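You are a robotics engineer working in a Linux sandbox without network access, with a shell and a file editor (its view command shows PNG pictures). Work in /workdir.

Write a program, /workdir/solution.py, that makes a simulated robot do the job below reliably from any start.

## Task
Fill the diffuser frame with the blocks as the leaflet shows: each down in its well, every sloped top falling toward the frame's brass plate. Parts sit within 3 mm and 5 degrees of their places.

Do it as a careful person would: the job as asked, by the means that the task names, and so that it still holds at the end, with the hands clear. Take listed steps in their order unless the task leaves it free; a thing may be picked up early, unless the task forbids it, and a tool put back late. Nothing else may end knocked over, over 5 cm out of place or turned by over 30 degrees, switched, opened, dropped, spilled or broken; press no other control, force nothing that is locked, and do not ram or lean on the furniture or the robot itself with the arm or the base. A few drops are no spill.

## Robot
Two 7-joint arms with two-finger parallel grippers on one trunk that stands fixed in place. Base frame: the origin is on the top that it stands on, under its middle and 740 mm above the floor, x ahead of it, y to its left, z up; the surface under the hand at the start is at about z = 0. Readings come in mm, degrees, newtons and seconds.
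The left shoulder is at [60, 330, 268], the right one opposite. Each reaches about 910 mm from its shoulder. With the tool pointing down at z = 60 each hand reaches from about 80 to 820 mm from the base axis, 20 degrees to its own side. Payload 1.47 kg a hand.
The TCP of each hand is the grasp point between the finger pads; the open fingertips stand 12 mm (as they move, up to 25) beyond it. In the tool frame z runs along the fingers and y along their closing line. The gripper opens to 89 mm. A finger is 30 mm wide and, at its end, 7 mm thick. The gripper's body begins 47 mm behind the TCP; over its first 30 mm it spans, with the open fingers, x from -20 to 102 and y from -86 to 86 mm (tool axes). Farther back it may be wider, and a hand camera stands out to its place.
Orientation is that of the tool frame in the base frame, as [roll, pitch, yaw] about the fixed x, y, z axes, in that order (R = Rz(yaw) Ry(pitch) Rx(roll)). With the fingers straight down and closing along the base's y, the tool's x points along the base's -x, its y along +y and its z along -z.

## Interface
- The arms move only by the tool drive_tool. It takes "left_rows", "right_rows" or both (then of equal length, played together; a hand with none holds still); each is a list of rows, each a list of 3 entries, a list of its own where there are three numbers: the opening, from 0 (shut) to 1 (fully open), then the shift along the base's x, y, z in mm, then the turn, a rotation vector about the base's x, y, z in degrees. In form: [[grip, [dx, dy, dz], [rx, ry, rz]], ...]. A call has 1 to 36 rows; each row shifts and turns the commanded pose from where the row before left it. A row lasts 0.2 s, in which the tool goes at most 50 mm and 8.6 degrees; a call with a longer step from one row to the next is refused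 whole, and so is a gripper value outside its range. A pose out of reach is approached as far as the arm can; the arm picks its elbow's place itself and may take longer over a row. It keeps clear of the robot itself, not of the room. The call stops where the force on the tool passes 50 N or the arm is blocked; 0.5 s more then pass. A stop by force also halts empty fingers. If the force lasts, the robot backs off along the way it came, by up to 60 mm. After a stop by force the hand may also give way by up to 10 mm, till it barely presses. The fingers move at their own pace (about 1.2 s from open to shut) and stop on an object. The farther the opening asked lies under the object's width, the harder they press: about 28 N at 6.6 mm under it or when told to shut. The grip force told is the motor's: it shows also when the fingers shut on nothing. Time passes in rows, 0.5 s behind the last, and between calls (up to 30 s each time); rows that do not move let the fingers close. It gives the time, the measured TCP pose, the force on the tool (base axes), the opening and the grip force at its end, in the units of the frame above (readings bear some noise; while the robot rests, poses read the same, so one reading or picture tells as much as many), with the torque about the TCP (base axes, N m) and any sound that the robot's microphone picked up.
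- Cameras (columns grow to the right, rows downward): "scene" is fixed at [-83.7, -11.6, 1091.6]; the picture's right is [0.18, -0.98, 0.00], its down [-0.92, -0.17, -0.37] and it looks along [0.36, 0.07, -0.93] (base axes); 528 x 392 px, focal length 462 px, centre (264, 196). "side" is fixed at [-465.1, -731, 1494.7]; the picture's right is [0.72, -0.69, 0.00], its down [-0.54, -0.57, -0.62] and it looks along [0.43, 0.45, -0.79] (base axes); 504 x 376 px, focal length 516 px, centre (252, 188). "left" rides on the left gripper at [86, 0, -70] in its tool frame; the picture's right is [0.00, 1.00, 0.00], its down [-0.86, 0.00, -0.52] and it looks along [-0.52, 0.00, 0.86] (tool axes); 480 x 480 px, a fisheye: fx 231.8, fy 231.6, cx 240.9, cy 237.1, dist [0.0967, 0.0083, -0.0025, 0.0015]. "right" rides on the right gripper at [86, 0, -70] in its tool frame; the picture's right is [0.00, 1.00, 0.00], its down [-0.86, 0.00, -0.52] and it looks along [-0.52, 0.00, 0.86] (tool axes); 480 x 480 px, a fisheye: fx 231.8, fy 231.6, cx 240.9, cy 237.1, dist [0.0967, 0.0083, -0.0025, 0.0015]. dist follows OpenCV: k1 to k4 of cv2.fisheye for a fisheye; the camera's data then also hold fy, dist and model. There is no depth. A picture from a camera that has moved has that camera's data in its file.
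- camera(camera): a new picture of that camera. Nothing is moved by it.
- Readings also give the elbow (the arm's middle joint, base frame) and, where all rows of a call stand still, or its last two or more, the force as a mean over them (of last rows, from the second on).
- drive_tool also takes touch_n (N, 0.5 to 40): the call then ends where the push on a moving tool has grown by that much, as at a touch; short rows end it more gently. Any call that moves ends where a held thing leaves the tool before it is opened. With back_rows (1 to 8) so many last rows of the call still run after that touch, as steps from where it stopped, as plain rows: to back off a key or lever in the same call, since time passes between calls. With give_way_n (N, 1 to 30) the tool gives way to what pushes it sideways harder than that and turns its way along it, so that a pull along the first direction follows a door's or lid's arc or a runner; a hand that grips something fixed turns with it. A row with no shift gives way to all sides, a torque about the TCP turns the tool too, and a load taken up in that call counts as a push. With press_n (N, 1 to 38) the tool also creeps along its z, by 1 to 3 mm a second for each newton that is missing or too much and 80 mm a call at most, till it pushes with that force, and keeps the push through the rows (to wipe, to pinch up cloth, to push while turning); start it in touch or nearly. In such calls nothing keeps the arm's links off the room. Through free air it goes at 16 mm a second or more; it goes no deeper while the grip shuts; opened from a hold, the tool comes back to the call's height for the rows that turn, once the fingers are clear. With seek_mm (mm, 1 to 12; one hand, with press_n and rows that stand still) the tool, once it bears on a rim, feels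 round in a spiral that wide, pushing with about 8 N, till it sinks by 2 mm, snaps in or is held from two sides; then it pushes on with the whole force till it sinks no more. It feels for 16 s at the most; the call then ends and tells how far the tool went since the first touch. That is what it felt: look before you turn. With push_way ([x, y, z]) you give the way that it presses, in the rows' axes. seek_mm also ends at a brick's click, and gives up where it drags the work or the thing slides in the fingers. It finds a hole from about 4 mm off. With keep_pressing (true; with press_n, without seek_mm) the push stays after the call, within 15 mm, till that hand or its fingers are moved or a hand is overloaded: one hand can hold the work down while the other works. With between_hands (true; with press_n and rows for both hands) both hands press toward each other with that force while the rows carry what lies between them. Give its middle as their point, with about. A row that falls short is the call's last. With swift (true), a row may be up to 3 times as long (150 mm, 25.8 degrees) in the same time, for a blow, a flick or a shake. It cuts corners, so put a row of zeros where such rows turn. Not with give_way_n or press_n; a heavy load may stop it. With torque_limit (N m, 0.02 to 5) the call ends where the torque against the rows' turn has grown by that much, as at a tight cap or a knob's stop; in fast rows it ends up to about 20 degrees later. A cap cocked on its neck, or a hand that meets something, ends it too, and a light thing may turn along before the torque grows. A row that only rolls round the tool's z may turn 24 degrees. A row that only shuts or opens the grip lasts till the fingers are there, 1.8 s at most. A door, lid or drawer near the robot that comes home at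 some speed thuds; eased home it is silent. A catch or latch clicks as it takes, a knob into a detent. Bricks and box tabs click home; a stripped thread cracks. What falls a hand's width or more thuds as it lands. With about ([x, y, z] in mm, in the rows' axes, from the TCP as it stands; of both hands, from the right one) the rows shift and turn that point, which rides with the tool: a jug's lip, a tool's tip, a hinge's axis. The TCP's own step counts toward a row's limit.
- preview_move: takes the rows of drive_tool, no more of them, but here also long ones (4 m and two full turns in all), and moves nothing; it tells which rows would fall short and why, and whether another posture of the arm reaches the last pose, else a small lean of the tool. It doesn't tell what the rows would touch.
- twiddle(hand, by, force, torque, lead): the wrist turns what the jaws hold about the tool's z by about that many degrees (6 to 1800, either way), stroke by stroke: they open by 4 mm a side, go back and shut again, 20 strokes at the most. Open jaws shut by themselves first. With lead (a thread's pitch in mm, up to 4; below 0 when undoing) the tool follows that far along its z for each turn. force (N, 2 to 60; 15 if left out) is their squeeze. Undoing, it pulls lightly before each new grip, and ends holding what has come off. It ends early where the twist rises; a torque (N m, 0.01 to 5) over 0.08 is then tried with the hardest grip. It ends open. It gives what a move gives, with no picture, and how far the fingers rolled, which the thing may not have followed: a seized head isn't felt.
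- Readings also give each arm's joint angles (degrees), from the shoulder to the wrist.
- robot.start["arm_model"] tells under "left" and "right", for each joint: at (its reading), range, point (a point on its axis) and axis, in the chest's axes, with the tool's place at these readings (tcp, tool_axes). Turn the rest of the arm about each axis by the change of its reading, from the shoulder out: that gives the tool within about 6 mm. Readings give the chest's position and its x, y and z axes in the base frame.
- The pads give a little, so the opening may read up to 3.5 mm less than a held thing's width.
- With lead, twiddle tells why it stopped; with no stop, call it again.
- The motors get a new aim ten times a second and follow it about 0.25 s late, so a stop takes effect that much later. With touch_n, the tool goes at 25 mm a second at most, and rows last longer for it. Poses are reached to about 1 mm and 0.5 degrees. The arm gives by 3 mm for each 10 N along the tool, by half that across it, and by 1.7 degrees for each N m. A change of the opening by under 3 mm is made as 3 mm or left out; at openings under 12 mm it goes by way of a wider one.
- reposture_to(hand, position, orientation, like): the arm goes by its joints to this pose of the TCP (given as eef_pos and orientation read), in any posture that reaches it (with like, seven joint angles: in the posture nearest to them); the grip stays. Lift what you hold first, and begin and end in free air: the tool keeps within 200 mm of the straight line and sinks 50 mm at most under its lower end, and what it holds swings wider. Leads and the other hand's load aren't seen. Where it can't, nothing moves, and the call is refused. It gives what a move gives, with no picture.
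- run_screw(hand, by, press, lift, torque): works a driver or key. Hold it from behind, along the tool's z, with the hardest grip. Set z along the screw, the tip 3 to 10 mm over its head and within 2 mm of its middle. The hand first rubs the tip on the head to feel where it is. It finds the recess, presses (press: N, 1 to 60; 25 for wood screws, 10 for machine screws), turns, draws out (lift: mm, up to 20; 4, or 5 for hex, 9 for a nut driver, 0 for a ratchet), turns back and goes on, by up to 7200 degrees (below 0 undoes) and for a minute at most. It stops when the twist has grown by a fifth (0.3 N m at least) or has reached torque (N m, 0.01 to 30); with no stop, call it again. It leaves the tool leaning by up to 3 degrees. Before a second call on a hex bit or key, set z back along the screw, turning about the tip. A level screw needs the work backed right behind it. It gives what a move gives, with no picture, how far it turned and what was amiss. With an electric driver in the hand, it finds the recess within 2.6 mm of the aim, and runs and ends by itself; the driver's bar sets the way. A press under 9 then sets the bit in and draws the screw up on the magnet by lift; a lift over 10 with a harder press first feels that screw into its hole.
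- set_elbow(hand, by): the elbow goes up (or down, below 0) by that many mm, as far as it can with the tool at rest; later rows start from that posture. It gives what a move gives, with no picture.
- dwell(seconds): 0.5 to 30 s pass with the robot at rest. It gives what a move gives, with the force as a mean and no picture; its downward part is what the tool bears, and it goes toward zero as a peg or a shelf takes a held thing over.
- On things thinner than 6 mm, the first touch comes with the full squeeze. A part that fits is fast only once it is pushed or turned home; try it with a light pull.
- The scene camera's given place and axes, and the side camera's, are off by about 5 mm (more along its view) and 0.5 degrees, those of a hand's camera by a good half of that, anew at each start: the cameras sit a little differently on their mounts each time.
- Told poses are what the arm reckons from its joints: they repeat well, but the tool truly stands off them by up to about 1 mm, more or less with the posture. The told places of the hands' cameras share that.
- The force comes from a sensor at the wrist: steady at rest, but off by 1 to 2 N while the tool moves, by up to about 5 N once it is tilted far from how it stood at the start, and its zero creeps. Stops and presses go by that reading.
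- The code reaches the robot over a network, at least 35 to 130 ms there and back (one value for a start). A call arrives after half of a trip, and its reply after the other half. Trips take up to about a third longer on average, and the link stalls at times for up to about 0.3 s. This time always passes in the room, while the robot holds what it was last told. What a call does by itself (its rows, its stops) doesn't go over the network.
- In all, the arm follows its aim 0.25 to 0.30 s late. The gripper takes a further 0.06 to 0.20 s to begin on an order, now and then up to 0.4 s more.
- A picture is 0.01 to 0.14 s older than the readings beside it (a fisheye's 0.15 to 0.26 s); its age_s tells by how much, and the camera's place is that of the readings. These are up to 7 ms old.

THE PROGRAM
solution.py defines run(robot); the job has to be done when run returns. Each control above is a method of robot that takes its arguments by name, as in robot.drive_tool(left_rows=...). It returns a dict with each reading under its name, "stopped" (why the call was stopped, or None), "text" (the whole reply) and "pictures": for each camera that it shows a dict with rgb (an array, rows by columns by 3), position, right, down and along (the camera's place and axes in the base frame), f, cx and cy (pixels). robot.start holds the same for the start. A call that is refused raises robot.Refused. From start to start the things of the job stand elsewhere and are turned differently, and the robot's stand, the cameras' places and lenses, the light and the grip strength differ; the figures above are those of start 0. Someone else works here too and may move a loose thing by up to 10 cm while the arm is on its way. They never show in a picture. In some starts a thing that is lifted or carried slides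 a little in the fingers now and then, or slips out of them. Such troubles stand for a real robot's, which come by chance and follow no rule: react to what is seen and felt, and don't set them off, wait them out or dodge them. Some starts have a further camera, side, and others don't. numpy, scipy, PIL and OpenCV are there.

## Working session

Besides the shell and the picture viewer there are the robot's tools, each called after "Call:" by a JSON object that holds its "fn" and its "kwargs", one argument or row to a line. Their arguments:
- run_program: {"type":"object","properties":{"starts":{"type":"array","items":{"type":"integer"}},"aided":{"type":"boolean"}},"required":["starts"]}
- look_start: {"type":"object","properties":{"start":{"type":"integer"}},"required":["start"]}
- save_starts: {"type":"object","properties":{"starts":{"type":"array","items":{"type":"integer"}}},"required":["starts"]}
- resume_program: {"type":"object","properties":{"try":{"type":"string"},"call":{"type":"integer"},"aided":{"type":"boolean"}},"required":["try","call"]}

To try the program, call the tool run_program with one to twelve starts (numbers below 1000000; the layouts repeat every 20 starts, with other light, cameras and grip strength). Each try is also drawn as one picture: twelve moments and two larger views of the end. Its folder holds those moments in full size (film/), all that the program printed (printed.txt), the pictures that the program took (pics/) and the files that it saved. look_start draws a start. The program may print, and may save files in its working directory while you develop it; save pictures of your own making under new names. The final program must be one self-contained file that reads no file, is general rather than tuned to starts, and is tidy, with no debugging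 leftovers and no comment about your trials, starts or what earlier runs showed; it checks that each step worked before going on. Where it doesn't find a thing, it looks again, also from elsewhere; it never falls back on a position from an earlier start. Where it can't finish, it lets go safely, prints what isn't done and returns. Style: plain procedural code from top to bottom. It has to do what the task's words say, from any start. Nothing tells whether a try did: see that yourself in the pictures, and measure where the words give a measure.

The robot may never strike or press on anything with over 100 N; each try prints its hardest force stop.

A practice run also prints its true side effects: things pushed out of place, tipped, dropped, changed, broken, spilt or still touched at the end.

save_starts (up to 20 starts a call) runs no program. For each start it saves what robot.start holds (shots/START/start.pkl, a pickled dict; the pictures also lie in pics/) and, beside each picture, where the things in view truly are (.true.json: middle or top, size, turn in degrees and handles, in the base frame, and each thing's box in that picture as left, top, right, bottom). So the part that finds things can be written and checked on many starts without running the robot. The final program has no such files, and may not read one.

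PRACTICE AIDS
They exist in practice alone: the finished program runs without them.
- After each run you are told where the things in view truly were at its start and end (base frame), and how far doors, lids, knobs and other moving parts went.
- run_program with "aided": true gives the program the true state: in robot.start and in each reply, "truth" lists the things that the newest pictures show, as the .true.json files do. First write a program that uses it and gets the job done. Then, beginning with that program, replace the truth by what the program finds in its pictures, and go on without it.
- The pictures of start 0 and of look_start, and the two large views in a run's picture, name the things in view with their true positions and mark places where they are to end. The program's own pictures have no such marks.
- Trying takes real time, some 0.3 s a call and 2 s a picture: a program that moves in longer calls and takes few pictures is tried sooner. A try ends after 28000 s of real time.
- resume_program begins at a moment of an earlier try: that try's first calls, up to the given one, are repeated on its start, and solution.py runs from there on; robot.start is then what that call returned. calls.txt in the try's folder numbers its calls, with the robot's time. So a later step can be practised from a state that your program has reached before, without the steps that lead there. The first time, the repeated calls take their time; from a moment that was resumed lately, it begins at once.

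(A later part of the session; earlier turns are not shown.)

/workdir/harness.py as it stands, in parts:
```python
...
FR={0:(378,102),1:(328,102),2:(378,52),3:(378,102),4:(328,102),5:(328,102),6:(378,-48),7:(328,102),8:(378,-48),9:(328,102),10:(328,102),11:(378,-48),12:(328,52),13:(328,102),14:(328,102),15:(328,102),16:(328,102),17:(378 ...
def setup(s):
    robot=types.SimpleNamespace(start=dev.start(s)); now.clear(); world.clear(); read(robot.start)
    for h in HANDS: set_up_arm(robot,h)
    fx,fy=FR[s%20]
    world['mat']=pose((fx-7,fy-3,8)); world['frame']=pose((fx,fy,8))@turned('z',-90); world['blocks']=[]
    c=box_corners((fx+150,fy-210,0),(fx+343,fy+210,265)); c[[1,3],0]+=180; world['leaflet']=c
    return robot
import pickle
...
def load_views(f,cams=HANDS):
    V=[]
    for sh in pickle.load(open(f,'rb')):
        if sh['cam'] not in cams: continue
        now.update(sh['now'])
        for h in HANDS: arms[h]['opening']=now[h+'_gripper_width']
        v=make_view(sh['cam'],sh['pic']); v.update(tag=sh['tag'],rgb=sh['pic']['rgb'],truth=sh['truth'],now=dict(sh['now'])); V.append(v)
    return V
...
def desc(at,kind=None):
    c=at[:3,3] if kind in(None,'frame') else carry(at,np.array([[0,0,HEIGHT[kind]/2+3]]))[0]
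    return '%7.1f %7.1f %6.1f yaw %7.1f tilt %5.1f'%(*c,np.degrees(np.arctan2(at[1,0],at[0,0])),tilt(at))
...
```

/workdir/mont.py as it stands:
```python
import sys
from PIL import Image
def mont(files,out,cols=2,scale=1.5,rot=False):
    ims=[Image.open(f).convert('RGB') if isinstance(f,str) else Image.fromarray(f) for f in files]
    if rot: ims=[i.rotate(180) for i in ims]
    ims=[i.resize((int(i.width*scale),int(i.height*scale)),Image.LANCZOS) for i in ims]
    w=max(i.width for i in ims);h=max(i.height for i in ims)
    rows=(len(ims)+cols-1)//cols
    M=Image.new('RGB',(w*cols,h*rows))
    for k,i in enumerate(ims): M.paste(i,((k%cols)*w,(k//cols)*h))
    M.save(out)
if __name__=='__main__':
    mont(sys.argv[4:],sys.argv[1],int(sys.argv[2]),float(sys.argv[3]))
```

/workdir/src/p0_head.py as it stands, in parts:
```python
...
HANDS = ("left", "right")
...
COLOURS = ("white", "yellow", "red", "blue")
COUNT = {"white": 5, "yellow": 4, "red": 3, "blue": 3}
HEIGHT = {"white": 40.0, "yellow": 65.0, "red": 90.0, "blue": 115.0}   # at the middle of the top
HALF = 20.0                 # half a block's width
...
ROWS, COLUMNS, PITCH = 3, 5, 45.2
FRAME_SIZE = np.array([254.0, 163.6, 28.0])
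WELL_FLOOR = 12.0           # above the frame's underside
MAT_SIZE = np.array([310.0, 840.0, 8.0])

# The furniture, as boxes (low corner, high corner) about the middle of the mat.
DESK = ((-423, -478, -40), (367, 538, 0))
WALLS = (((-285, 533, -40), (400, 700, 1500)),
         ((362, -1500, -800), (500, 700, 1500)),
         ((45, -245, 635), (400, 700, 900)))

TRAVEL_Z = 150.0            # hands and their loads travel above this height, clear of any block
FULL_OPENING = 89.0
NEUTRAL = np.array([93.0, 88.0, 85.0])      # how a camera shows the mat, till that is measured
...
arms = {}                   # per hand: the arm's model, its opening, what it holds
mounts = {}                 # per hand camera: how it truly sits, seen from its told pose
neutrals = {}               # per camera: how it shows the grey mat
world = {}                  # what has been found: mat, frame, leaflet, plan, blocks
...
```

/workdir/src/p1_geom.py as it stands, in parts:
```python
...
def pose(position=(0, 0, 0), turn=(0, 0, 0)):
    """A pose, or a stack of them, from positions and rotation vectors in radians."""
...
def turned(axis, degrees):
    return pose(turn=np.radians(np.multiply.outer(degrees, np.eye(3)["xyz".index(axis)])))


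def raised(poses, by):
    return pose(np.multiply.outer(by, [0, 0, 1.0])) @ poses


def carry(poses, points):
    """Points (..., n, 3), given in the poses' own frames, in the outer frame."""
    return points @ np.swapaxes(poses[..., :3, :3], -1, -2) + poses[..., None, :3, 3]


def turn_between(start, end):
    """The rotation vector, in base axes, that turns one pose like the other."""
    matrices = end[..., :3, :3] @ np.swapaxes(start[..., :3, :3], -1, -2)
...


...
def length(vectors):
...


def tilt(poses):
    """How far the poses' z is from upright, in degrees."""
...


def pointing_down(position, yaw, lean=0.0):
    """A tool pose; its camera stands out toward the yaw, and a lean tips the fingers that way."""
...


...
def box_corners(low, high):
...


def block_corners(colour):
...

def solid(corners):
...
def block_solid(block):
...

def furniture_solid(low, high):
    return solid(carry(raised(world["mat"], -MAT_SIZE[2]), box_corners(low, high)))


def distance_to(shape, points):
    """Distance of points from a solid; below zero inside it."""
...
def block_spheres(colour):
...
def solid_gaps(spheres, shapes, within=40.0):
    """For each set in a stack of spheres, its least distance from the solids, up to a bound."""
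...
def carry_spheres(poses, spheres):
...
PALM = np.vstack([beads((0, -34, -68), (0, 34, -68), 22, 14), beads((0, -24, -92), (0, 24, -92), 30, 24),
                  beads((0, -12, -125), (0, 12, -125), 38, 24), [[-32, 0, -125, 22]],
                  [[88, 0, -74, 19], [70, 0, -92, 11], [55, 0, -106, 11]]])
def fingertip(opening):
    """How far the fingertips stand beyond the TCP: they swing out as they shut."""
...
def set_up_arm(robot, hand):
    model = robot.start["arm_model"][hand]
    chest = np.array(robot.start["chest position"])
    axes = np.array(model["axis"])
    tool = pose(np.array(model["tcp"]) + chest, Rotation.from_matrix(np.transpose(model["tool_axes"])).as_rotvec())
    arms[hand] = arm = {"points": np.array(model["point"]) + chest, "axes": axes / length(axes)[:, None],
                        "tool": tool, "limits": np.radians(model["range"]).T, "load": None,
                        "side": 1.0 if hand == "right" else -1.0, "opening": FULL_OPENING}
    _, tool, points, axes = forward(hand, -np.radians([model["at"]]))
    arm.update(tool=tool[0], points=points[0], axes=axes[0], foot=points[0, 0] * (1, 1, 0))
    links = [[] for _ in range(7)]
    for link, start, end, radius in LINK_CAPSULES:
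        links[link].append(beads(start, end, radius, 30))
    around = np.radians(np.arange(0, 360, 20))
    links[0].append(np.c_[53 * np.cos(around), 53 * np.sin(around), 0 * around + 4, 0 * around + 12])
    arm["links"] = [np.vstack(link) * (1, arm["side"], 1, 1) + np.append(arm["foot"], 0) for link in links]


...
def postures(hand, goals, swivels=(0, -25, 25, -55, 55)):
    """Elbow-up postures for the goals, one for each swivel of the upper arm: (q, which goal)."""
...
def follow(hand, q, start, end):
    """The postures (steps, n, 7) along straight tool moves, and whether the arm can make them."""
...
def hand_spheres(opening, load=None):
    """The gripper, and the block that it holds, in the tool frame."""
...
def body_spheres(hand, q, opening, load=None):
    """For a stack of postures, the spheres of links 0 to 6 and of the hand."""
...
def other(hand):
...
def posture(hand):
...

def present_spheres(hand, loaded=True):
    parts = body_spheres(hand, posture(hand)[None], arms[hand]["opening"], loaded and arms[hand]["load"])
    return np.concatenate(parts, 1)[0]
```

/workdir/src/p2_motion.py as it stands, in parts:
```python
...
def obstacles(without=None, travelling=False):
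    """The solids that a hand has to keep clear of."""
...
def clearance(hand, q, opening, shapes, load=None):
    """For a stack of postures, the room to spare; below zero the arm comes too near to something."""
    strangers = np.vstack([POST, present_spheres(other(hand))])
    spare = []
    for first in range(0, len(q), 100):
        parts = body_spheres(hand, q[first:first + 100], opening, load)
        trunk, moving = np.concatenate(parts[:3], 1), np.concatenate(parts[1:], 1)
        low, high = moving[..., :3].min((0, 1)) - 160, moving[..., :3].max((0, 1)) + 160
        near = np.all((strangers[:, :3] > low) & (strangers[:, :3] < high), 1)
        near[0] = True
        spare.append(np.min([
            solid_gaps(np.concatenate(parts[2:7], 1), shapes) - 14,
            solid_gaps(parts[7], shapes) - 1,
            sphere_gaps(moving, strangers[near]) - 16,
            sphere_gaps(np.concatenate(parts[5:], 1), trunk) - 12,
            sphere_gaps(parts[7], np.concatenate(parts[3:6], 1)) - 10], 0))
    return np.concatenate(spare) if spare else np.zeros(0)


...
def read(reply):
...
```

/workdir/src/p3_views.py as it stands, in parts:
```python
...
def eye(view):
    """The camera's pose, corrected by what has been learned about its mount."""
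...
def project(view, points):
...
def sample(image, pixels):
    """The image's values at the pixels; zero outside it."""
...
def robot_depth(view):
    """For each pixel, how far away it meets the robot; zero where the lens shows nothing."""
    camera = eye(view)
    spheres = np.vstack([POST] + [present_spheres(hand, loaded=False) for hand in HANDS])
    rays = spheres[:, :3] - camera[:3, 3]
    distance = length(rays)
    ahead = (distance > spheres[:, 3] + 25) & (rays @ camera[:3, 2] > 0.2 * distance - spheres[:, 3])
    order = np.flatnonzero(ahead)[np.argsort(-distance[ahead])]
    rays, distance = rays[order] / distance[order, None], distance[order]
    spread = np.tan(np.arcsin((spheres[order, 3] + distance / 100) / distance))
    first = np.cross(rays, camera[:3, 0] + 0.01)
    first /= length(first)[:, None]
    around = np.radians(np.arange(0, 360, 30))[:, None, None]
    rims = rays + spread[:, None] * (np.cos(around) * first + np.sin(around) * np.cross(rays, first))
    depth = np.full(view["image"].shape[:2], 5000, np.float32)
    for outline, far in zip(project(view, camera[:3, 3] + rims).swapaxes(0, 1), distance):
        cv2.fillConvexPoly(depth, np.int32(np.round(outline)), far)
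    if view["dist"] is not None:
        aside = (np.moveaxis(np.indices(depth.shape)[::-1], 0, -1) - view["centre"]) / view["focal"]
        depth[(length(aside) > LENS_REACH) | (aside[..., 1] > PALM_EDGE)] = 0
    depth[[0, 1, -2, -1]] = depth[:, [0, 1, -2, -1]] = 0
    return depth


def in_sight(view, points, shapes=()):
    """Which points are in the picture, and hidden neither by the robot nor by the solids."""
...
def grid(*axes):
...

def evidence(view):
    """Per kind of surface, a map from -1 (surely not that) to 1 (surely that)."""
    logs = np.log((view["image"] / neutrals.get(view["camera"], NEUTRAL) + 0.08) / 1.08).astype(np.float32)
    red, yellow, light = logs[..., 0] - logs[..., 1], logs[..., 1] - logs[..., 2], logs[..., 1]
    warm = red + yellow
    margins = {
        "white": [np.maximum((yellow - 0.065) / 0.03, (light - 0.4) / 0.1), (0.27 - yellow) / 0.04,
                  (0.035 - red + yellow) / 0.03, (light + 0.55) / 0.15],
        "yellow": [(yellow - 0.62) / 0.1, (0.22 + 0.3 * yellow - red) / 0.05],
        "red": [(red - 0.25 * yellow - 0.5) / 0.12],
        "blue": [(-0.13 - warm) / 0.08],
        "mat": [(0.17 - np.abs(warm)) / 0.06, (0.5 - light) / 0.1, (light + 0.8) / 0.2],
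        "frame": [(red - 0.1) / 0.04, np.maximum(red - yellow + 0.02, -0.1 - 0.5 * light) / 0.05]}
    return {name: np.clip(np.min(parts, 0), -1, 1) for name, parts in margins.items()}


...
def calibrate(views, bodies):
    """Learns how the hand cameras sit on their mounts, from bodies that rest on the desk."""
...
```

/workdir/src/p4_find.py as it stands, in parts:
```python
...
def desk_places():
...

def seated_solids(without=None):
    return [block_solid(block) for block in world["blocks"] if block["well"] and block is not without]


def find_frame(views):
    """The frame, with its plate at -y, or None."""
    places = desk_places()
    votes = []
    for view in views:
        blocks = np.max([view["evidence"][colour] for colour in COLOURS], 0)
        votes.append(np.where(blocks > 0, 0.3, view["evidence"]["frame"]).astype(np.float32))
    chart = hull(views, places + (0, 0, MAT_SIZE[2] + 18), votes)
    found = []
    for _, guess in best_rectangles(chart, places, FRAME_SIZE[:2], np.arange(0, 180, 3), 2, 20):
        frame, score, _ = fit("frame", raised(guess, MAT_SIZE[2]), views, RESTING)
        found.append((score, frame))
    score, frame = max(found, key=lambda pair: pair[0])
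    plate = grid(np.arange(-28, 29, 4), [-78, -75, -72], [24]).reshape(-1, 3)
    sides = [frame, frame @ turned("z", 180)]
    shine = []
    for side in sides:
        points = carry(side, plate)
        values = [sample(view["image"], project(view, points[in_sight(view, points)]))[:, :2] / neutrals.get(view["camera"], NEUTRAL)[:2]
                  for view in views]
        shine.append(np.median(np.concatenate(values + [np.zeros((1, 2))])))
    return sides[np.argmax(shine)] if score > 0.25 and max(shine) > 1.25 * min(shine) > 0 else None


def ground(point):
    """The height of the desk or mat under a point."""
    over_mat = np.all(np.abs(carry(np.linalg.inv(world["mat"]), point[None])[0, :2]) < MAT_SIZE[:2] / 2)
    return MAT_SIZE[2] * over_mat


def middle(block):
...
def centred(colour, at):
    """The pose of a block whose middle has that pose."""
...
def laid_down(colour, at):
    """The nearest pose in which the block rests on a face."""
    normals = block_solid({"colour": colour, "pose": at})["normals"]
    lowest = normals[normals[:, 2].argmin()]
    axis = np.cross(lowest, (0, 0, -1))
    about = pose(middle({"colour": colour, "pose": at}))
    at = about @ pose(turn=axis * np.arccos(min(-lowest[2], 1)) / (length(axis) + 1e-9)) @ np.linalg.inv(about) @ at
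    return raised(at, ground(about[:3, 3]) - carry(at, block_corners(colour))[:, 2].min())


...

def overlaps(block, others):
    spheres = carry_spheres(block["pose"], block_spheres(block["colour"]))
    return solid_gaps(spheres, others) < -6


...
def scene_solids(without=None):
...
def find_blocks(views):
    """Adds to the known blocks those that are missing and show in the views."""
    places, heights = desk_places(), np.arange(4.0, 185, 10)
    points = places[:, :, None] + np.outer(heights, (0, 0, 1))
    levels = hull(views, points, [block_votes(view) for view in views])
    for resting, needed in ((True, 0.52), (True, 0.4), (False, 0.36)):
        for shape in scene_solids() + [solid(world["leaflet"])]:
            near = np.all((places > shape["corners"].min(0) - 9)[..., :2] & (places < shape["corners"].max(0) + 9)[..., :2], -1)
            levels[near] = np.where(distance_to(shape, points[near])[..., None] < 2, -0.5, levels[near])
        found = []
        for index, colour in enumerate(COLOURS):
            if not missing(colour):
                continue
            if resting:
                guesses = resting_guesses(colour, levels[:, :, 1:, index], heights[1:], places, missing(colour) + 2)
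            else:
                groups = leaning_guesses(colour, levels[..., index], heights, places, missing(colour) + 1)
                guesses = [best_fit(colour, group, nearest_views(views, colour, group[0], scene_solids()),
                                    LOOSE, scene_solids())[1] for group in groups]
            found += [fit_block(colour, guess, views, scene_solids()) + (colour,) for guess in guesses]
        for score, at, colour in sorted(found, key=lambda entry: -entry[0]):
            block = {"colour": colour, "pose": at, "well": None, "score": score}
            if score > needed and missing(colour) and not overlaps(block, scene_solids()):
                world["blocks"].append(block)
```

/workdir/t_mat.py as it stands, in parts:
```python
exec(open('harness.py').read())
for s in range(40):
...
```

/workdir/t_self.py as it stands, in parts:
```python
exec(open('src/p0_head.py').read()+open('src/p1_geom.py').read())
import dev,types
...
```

View /tmp/m.png

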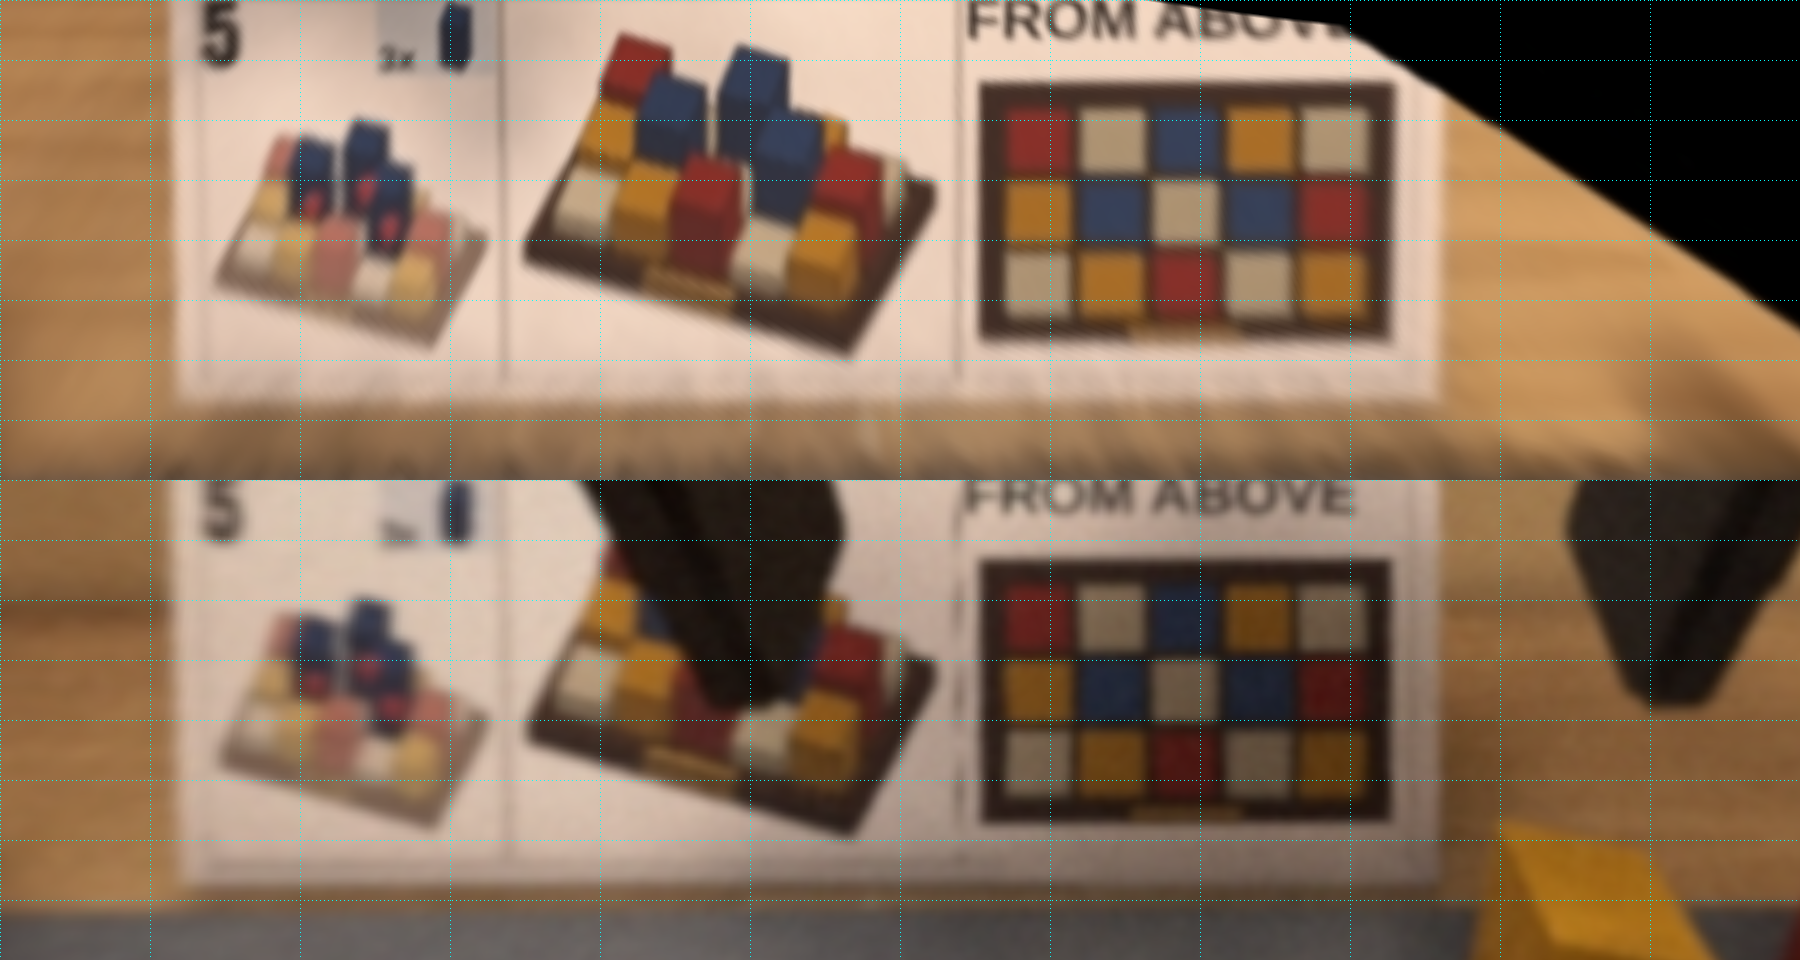

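```bash
cd /workdir; python - <<'EOF'
p='src/p0_head.py'; s=open(p).read()
s=s.replace('''MAT_SIZE = np.array([310.0, 840.0, 8.0])
''','''MAT_SIZE = np.array([310.0, 840.0, 8.0])

# The leaflet leans on a stand. Its own frame lies in the middle of its lower edge, with +y away
# from the reader. Its panel "from above" shows the wells' colours, with the plate at the bottom.
LEAFLET_SIZE, LEAFLET_LEAN = np.array([420.0, 193.0, 265.0]), 60.0
PANEL_MIDDLE, PANEL_PITCH = np.array([126.0, 69.3]), 24.6
''')
open(p,'w').write(s)

p='src/p1_geom.py'; s=open(p).read()
s=s.replace('''def furniture_solid(''','''def leaflet_solid():
    """Until the leaflet is found, the whole strip behind the mat counts as taken."""
    margin = np.array([8, 8, 5] if "leaflet" in world else [150, 25, 5])
    corners = box_corners(LEAFLET_SIZE * (-0.5, 0, 0) - margin, LEAFLET_SIZE * (0.5, 1, 1) + margin)
    corners[[1, 5], 1] += LEAFLET_SIZE[2] / np.tan(np.radians(LEAFLET_LEAN))
    return solid(carry(world.get("leaflet", behind_mat()), corners))


def behind_mat():
    return world["mat"] @ pose((MAT_SIZE[0] / 2, 0, -MAT_SIZE[2])) @ turned("z", -90)


def furniture_solid(''')
s=s.replace('''def present_spheres(hand, loaded=True):
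    parts = body_spheres(hand, posture(hand)[None], arms[hand]["opening"], loaded and arms[hand]["load"])
    return np.concatenate(parts, 1)[0]''','''def arm_spheres(hand, q):
    return np.concatenate(body_spheres(hand, q[None], arms[hand]["opening"]), 1)[0]''')
s=s.replace('''"opening": FULL_OPENING}
''','''"opening": FULL_OPENING,
                        "rest": posture(hand)}
''')
open(p,'w').write(s)

p='src/p3_views.py'; s=open(p).read()
s=s.replace("present_spheres(hand, loaded=False)","arm_spheres(hand, posture(hand))")
open(p,'w').write(s)

p='src/p2_motion.py'; s=open(p).read()
s=s.replace('[solid(world["leaflet"])]','[leaflet_solid()]').replace('present_spheres(other(hand))','arm_spheres(other(hand), arms[other(hand)]["rest"])')
s=s.replace('''    """For a stack of postures, the room to spare; below zero the arm comes too near to something."""''','''    """For a stack of postures, the room to spare with the other arm at rest; below zero is too little."""''')
open(p,'w').write(s)

p='src/p4_find.py'; s=open(p).read()
s=s.replace('solid(world["leaflet"])','leaflet_solid()')
s=s.replace('''def seated_solids(without=None):
    return [block_solid(block) for block in world["blocks"] if block["well"] and block is not without]


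''','''def read_leaflet(views):
    """Finds the leaflet by its panel "from above". Returns its pose and the wells' colours, or None."""
    cells = grid(np.arange(COLUMNS) - 2.0, np.arange(ROWS) - 1.0).reshape(-1, 2)
    ring = np.array([(x, y) for x in (-2, -1.2, 1.2, 2) for y in (-1.6, 1.6)]
                    + [(x, y) for x in (-2.64, 2.64) for y in (-1, 0, 1)])
    paper = np.array([(x, -2.1) for x in (-2, -1, 1, 2)] + [(3.0, y) for y in (-1, 0, 1)])
    printed = PANEL_MIDDLE + PANEL_PITCH * np.vstack([cells, ring, paper])
    printed = carry(turned("x", LEAFLET_LEAN), np.c_[printed, np.zeros(len(printed))])
    pattern = np.repeat([0.3, -1, 1.3], [len(cells), len(ring), len(paper)])
    pattern = (pattern - pattern.mean()) / pattern.std()

    def match(leaflets):
        points, scores = carry(leaflets, printed), []
        for view in views:
            light = np.log(sample(view["image"], project(view, points)).max(-1) + 10)
            light -= light.mean(-1, keepdims=True)
            seen = in_sight(view, points).all(-1)
            scores.append(seen * (light * pattern).mean(-1) / (light.std(-1) + 0.1))
        return np.array(scores)

    leaflet = behind_mat()
    for steps in ((np.arange(-300, 301, 5), np.arange(-40, 121, 5), np.arange(-12, 13, 6)),
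                  (np.arange(-6, 7, 1.5), np.arange(-15, 16, 1.5), np.arange(-6, 7, 1.5))):
        offsets = grid(*steps).reshape(-1, 3)
        leaflets = leaflet @ pose(offsets * (1, 1, 0), np.radians(offsets * (0, 0, 1)))
        scores = match(leaflets)
        best = np.sort(scores, 0)[-3:].sum(0).argmax()
        leaflet = leaflets[best]
    points = carry(leaflet, printed[:len(cells)])
    tints = [tint(view, sample(view["image"], project(view, points)))[:2]
             for view, score in zip(views, scores[:, best]) if score > 0.6]
    if not tints:
        return None
    inks = np.array([(0.1, 0.2), (0.4, 0.95), (0.85, 0.15), (-0.15, -0.3)])
    colours = [COLOURS[k] for k in length(np.median(tints, 0).T[:, None] - inks).argmin(1)]
    if any(colours.count(colour) != COUNT[colour] for colour in COLOURS):
        return None
    return leaflet, dict(zip(map(tuple, cells), colours))


''')
s=s.replace('''def ground(point):
    """The height of the desk or mat under a point."""
    over_mat = np.all(np.abs(carry(np.linalg.inv(world["mat"]), point[None])[0, :2]) < MAT_SIZE[:2] / 2)
    return MAT_SIZE[2] * over_mat
''','''def inside_by(at, size, points):
    """How far points lie within a rectangle about a pose, seen from above."""
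    return (size[:2] / 2 - np.abs(carry(np.linalg.inv(at), points)[..., :2])).min(-1)


def ground(point, upright):
    """The height at which a block comes to rest about a point."""
    if inside_by(world["frame"], FRAME_SIZE, point[None])[0] > 0:
        return world["frame"][2, 3] + (WELL_FLOOR if upright else FRAME_SIZE[2])
    return MAT_SIZE[2] * (inside_by(world["mat"], MAT_SIZE, point[None])[0] > 0)


def well_pose(well):
    return world["frame"] @ pose((PITCH * well[0], PITCH * well[1], WELL_FLOOR))
''')
s=s.replace("ground(about[:3, 3]) -","ground(about[:3, 3], tilt(at) < 1) -")
s=s.replace('''def overlaps(block, others):
    spheres = carry_spheres(block["pose"], block_spheres(block["colour"]))
    return solid_gaps(spheres, others) < -6
''','''def overlaps(block):
    spheres = carry_spheres(block["pose"], block_spheres(block["colour"]))
    return solid_gaps(spheres, [leaflet_solid()] + [block_solid(known) for known in world["blocks"]]) < -6
''').replace("not overlaps(block, scene_solids())","not overlaps(block)")
s=s.replace('''levels[near] = np.where(distance_to(shape, points[near])[..., None] < 2, -0.5, levels[near])''','''levels[near] = np.where(distance_to(shape, points[near])[..., None] < 2, -0.1, levels[near])''')
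open(p,'w').write(s)

p='src/p3_views.py'; s=open(p).read()
s=s.replace('''def evidence(view):
    """Per kind of surface, a map from -1 (surely not that) to 1 (surely that)."""
    logs = np.log((view["image"] / neutrals.get(view["camera"], NEUTRAL) + 0.08) / 1.08).astype(np.float32)
    red, yellow, light = logs[..., 0] - logs[..., 1], logs[..., 1] - logs[..., 2], logs[..., 1]
''','''def tint(view, values):
    """How much redder, yellower and lighter than the mat these colours are, as logarithms."""
    logs = np.log((values / neutrals.get(view["camera"], NEUTRAL) + 0.08) / 1.08).astype(np.float32)
    return logs[..., 0] - logs[..., 1], logs[..., 1] - logs[..., 2], logs[..., 1]


def evidence(view):
    """Per kind of surface, a map from -1 (surely not that) to 1 (surely that)."""
    red, yellow, light = tint(view, view["image"])
''')
open(p,'w').write(s)
p='src/p4_find.py'; s=open(p).read()
old=s[s.index("        values = [sample(view[\"image\"], project(view, points[in_sight"):s.index("    return sides[np.argmax(shine)]")]
s=s.replace(old,'''        lights = [tint(view, sample(view["image"], project(view, points[in_sight(view, points)])))[2] for view in views]
        shine.append(np.median(np.concatenate(lights + [[0.0]])))
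''').replace("max(shine) > 1.25 * min(shine) > 0","np.ptp(shine) > 0.25")
open(p,'w').write(s)
p='harness.py'; s=open(p).read()
s=s.replace("    c=box_corners((fx+150,fy-210,0),(fx+343,fy+210,265)); c[[1,3],0]+=180; world['leaflet']=c\n","")
open(p,'w').write(s)
EOF
cat > src/p5_plan.py <<'EOF'
# ---------------------------------------------------------------- planning a move

OPENINGS = (60.0, 50.0)                 # to take a block: the usual one, and one for tight places
RELEASE_OPENING = 50.0
LAST_DROP = 3.0                         # a block may slide this far into its well by itself


def all_grasps(colour):
    """Tool poses in the block's own frame, and for each the share of the pads that lies on the block."""
    top, tip = HEIGHT[colour], fingertip(2 * HALF)
    heights = np.unique(np.maximum([top - 9, top - 13, top - 19, top - 30, top / 2, 0], 16))
    leans = (0, 8, -8, 16, -16) + tuple(sign * lean for lean in range(30, 181, 15) for sign in (1, -1))[:-1]
    height, side, lean, depth = grid(heights, (0, 90, 180, 270), leans, (6, 11, 16)).reshape(-1, 4).T
    grasps = pointing_down(np.outer(height, (0, 0, 1)), side, lean) @ pose(np.outer(depth - tip, (0, 0, 1)))
    pads = grid(np.linspace(-13.5, 13.5, 10), (-HALF + 1, HALF - 1), tip - np.arange(1, 38, 2)).reshape(-1, 3)
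    shape = solid(block_corners(colour))
    on_block = distance_to(shape, carry(grasps, pads)).reshape(len(grasps), 10, 2, -1) < 0
    share = on_block.mean((1, 3)).min(1)
    good = (share > 0.33) & (solid_gaps(carry_spheres(grasps, PALM), [shape]) > 10)
    return grasps[good], share[good]


def hover(tools, load):
    """The tool poses straight above these at which the hand and its load are at travelling height."""
    lowest = carry(tools @ load["grip"], block_corners(load["colour"]))[..., 2].min(-1)
    spheres = carry_spheres(tools, hand_spheres(OPENINGS[0]))
    return raised(tools, TRAVEL_Z + 4 - np.minimum(lowest, (spheres[..., 2] - spheres[..., 3]).min(-1)))


def hand_room(tools, opening, shapes):
    """The gap that the hand keeps on its way straight down to each pose; none where it points up."""
    room = np.where(tools[:, 2, 2] < -0.2, 40.0, -1)
    for lift in (0, 10, 20, 35, 50, 70, 90):
        free = room > 0
        if free.any():
            spheres = carry_spheres(raised(tools[free], lift), hand_spheres(opening))
            room[free] = np.minimum(room[free], solid_gaps(spheres, shapes))
    return room


def way_down(hand, tool, load, opening, shapes):
    """The best posture high above a tool pose from which the arm can go straight down to it, and the
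    room that the arm has to spare; None if there is no such posture."""
    q, _ = postures(hand, tool[None])
    q = q[clearance(hand, q, opening, shapes) > 0]
    if not len(q):
        return None
    path, good = follow(hand, q, np.tile(tool, (len(q), 1, 1)), np.tile(hover(tool, load), (len(q), 1, 1)))
    path = np.concatenate([q[None], path[1:-1:2], path[-1:]])
    spare = clearance(hand, path.reshape(-1, 7), opening, shapes).reshape(len(path), -1).min(0)
    spare = np.minimum(spare, clearance(hand, path[-1], OPENINGS[0], obstacles(travelling=True), load))
    own = clearance(hand, path.reshape(-1, 7), opening, []).reshape(len(path), -1).min(0)
    worth = np.where(good & (spare > 0), np.minimum(own, 25) - 6 * np.abs(q[:, 2]), -np.inf)
    return (path[-1, worth.argmax()], own[worth.argmax()]) if np.isfinite(worth.max()) else None


def reachable(hand, tools, opening, shapes):
    """A quick test of many tool poses: can the arm take them up at all?"""
    good = np.zeros(len(tools), bool)
    if len(tools):
        q, which = postures(hand, tools, (0, -45, 45))
        good[which[clearance(hand, q, opening, shapes) > -3]] = True
    return good


def plan_move(block, targets):
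    """The best way to take a block to one of the targets (pose, well or None, extra cost), or None."""
    grasps, share = all_grasps(block["colour"])
    picks, shapes = block["pose"] @ grasps, obstacles(without=block)
    rooms = np.array([hand_room(picks, opening, shapes) for opening in OPENINGS])
    narrow = rooms[1] > rooms[0] + 2
    narrow &= rooms[0] < 6
    room = np.where(narrow, rooms[1], rooms[0])
    lever = length((carry(picks, np.array([[0, 0, 10.0]]))[:, 0] - middle(block))[:, :2])
    cost = (narrow + tilt(picks @ turned("x", 180)) / 60 + lever / 100
            - 5 * np.minimum(share, 0.7) - np.minimum(room, 8) / 5)
    for hand, failed in world["failed"]:
        cost += 2.0 * ((length(picks[:, :3, 3] - failed[:3, 3]) < 25) & (length(turn_between(picks, failed)) < 0.2))
    usable = np.flatnonzero(room > 2)
    options = []
    for index, (target, well, extra) in enumerate(targets):
        puts = raised(target, LAST_DROP * bool(well)) @ grasps[usable]
        fits = hand_room(puts, RELEASE_OPENING, shapes) > (2 if well else 5)
        total = cost[usable] + extra + tilt(puts @ turned("x", 180)) / (25 if well else 60)
        options += [(value, grasp, index) for value, grasp in zip(total[fits], usable[fits])]
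    options.sort()
    nearest_first = sorted(HANDS, key=lambda hand: length(middle(block) - arms[hand]["foot"]))
    ways, best = {}, None
    for rank, hand in enumerate(nearest_first):
        wanted = np.unique([grasp for _, grasp, _ in options]).astype(int)
        can_pick = set(wanted[reachable(hand, picks[wanted], OPENINGS[1], shapes)])
        left = [option for option in options if option[1] in can_pick][:400]
        puts = np.reshape([targets[index][0] @ grasps[grasp] for _, grasp, index in left], (-1, 4, 4))
        left = list(itertools.compress(left, reachable(hand, raised(puts, LAST_DROP), RELEASE_OPENING, shapes)))
        for value, grasp, index in left[:60]:
            value += 0.7 * rank
            if best and value > best["cost"] - 0.05:
                break
            load = {"colour": block["colour"], "grip": np.linalg.inv(grasps[grasp])}
            opening, (target, well, _) = OPENINGS[int(narrow[grasp])], targets[index]
            if (hand, grasp) not in ways:
                ways[hand, grasp] = way_down(hand, picks[grasp], load, opening, shapes)
            way = ways[hand, grasp]
            put = way and way_down(hand, raised(target, LAST_DROP) @ grasps[grasp], load, RELEASE_OPENING, shapes)
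            if put:
                value += max(0, 18 - min(way[1], put[1])) / 9
                if not best or value < best["cost"]:
                    best = {"cost": value, "block": block, "hand": hand, "load": load, "opening": opening,
                            "above": way[0], "target": target, "well": well}
    return best


def free_spots(without=None, reach=30.0, count=3):
    """Flat places with room around them, where both hands work at ease."""
    places = desk_places()[::3, ::3].reshape(-1, 3)
    inside = inside_by(world["mat"], MAT_SIZE, places)
    places[:, 2] = MAT_SIZE[2] * (inside > 0)
    shapes = scene_solids(without) + [leaflet_solid()] + [furniture_solid(*box) for box in WALLS]
    room = np.min([distance_to(shape, places + (0, 0, 20)) for shape in shapes], 0) - reach
    from_feet = np.min([length(places - arms[hand]["foot"]) for hand in HANDS], 0)
    worth = np.minimum(room, 90) - np.abs(from_feet - 330) / 6 - np.abs(places[:, 1] - world["mat"][1, 3]) / 15
    low, high = np.array(DESK)[:, :2] + world["mat"][:2, 3]
    safe = np.all((places[:, :2] > low + reach + 40) & (places[:, :2] < high - reach - 40), 1)
    worth[(np.abs(inside) < reach + 12) | (room < 20) | (length(places) < 130 + reach) | ~safe] = -np.inf
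    spots = []
    while len(spots) < count and np.isfinite(worth.max()):
        spots.append(places[worth.argmax()])
        worth[length(places - spots[-1]) < 110] = -np.inf
    return spots


def standing_targets(block):
    turn = world["frame"] - pose(world["frame"][:3, 3]) + np.eye(4)
    return [(pose(spot) @ turn @ turned("z", yaw), None, 0.2 * rank + (0.3 if yaw % 180 else 0))
            for rank, spot in enumerate(free_spots(block)) for yaw in range(0, 360, 45)]


def lying_targets(block):
    """Poses on its side with its top toward the robot, from which a hand can stand the block up."""
    colour = block["colour"]
    return [(centred(colour, pose(spot + (0, 0, HALF)) @ turned("y", -90) @ turned("z", roll)), None, 0.2 * rank)
            for rank, spot in enumerate(free_spots(block, HEIGHT[colour] / 2 + 8)) for roll in (0, 90, 180, 270)]


def open_wells(colour):
    taken = [block["well"] for block in world["blocks"]]
    return [well for well, wanted in world["plan"].items() if wanted == colour and well not in taken]


def well_targets(block):
    return [(well_pose(well), well, length(well_pose(well)[:3, 3] - middle(block)) / 400)
            for well in open_wells(block["colour"])]


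def next_move(colour):
    """A move that gets on with a colour: into a well if that can be done; else stand a block up in a
    free place, or lay it there; else clear away another block that is near."""
    loose = [block for block in world["blocks"] if not block["well"]]
    blocks = sorted((block for block in loose if block["colour"] == colour),
                    key=lambda block: (tilt(block["pose"]) > 8, length(middle(block) - world["frame"][:3, 3])))
    astray = [block for block in loose if inside_by(world["frame"], FRAME_SIZE, middle(block)[None])[0] > -HALF]
    needed = np.array([middle(block) for block in blocks] + [well_pose(well)[:3, 3] for well in open_wells(colour)])
    nearness = {id(block): length((needed - middle(block))[:, :2]).min() for block in loose}
    near = sorted((block for block in loose if block["colour"] != colour and nearness[id(block)] < 150),
                  key=lambda block: nearness[id(block)])
    stages = [(astray, standing_targets), (astray, lying_targets),
              ([block for block in blocks if tilt(block["pose"]) < 45], well_targets),
              (blocks, standing_targets), (blocks, lying_targets)]
    if blocks:
        stages += [(near, standing_targets), (near, lying_targets)]
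    for candidates, targets in stages:
        for block in candidates:
            move = plan_move(block, targets(block))
            if move:
                return move
    return None


EOF
cat > t_leaf.py <<'EOF'
exec(open('harness.py').read())
for s in (5,6,8,9,12,15,17):
    setup(s); mounts.clear(); V=[v for v in load_views(glob.glob(f'runs/00[56]_start{s}/shots.pkl')[0]) if v['tag']!='leaflet']
    fr={'colour':'frame','pose':world['frame']}; calibrate(V,[fr]); t=time.time()
    r=read_leaflet(V); print(s,r and desc(pose(-np.r_[FR[s],0])@r[0]),r and ' / '.join(''.join(r[1][c,w][0] for c in range(-2,3)) for w in (1,0,-1)),round(time.time()-t,1))
EOF
python t_leaf.py
```

```text
5   152.0    33.5    0.0 yaw   -88.5 tilt   0.0 rwbyw / ybwbr / wyrwy 4.8
6 None None 4.3
8 None None 4.2
9 None None 3.6
12 None None 4.4
15 None None 4.4
17 None None 4.5
```

```bash
cd /workdir; cat > t_leaf.py <<'EOF'
exec(open('harness.py').read())
src=open('src/p4_find.py').read().replace("    if not tints:","    print(desc(leaflet),scores[:,best].round(2).tolist()); DBG.append(leaflet)\n    if not tints:")
DBG=[]; exec(src); ims=[]
for s in (6,8,9,12):
    setup(s); mounts.clear(); V=[v for v in load_views(glob.glob(f'runs/00[56]_start{s}/shots.pkl')[0]) if v['tag']!='leaflet']
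    fr={'colour':'frame','pose':world['frame']}; calibrate(V,[fr]); t=time.time()
    r=read_leaflet(V)
    for k in (1,3,12):
        g=grid(np.arange(310,-10,-1.),np.arange(-230,230,1.),[0])[:,:,0][...,[1,0,2]]
        ims.append(np.uint8(sample(V[k]['image'],project(V[k],carry(DBG[-1]@turned('x',60),g)))))
mont(ims,'/tmp/m.png',3,1)
EOF
python t_leaf.py
```

```text
  526.0    29.0    0.0 yaw   -90.0 tilt   0.0 [-0.0, 0.0, 0.0, 0.43, 0.0, 0.43, 0.0, 0.0, 0.0, 0.0, 0.42, 0.0, 0.43, -0.0]
  530.5    29.0    0.0 yaw   -91.5 tilt   0.0 [-0.0, 0.0, 0.0, 0.45, 0.0, 0.44, 0.0, 0.0, 0.0, 0.0, 0.39, 0.0, 0.43, -0.0]
  477.5   180.5    0.0 yaw   -91.5 tilt   0.0 [0.0, 0.38, 0.0, 0.46, 0.0, 0.45, 0.0, 0.0, 0.0, 0.0, 0.41, 0.0, 0.47, -0.0]
  487.5   140.5    0.0 yaw   -91.5 tilt   0.0 [0.0, 0.0, 0.0, 0.44, 0.0, 0.43, 0.0, 0.0, 0.0, 0.0, 0.39, 0.0, 0.44, -0.0]
```

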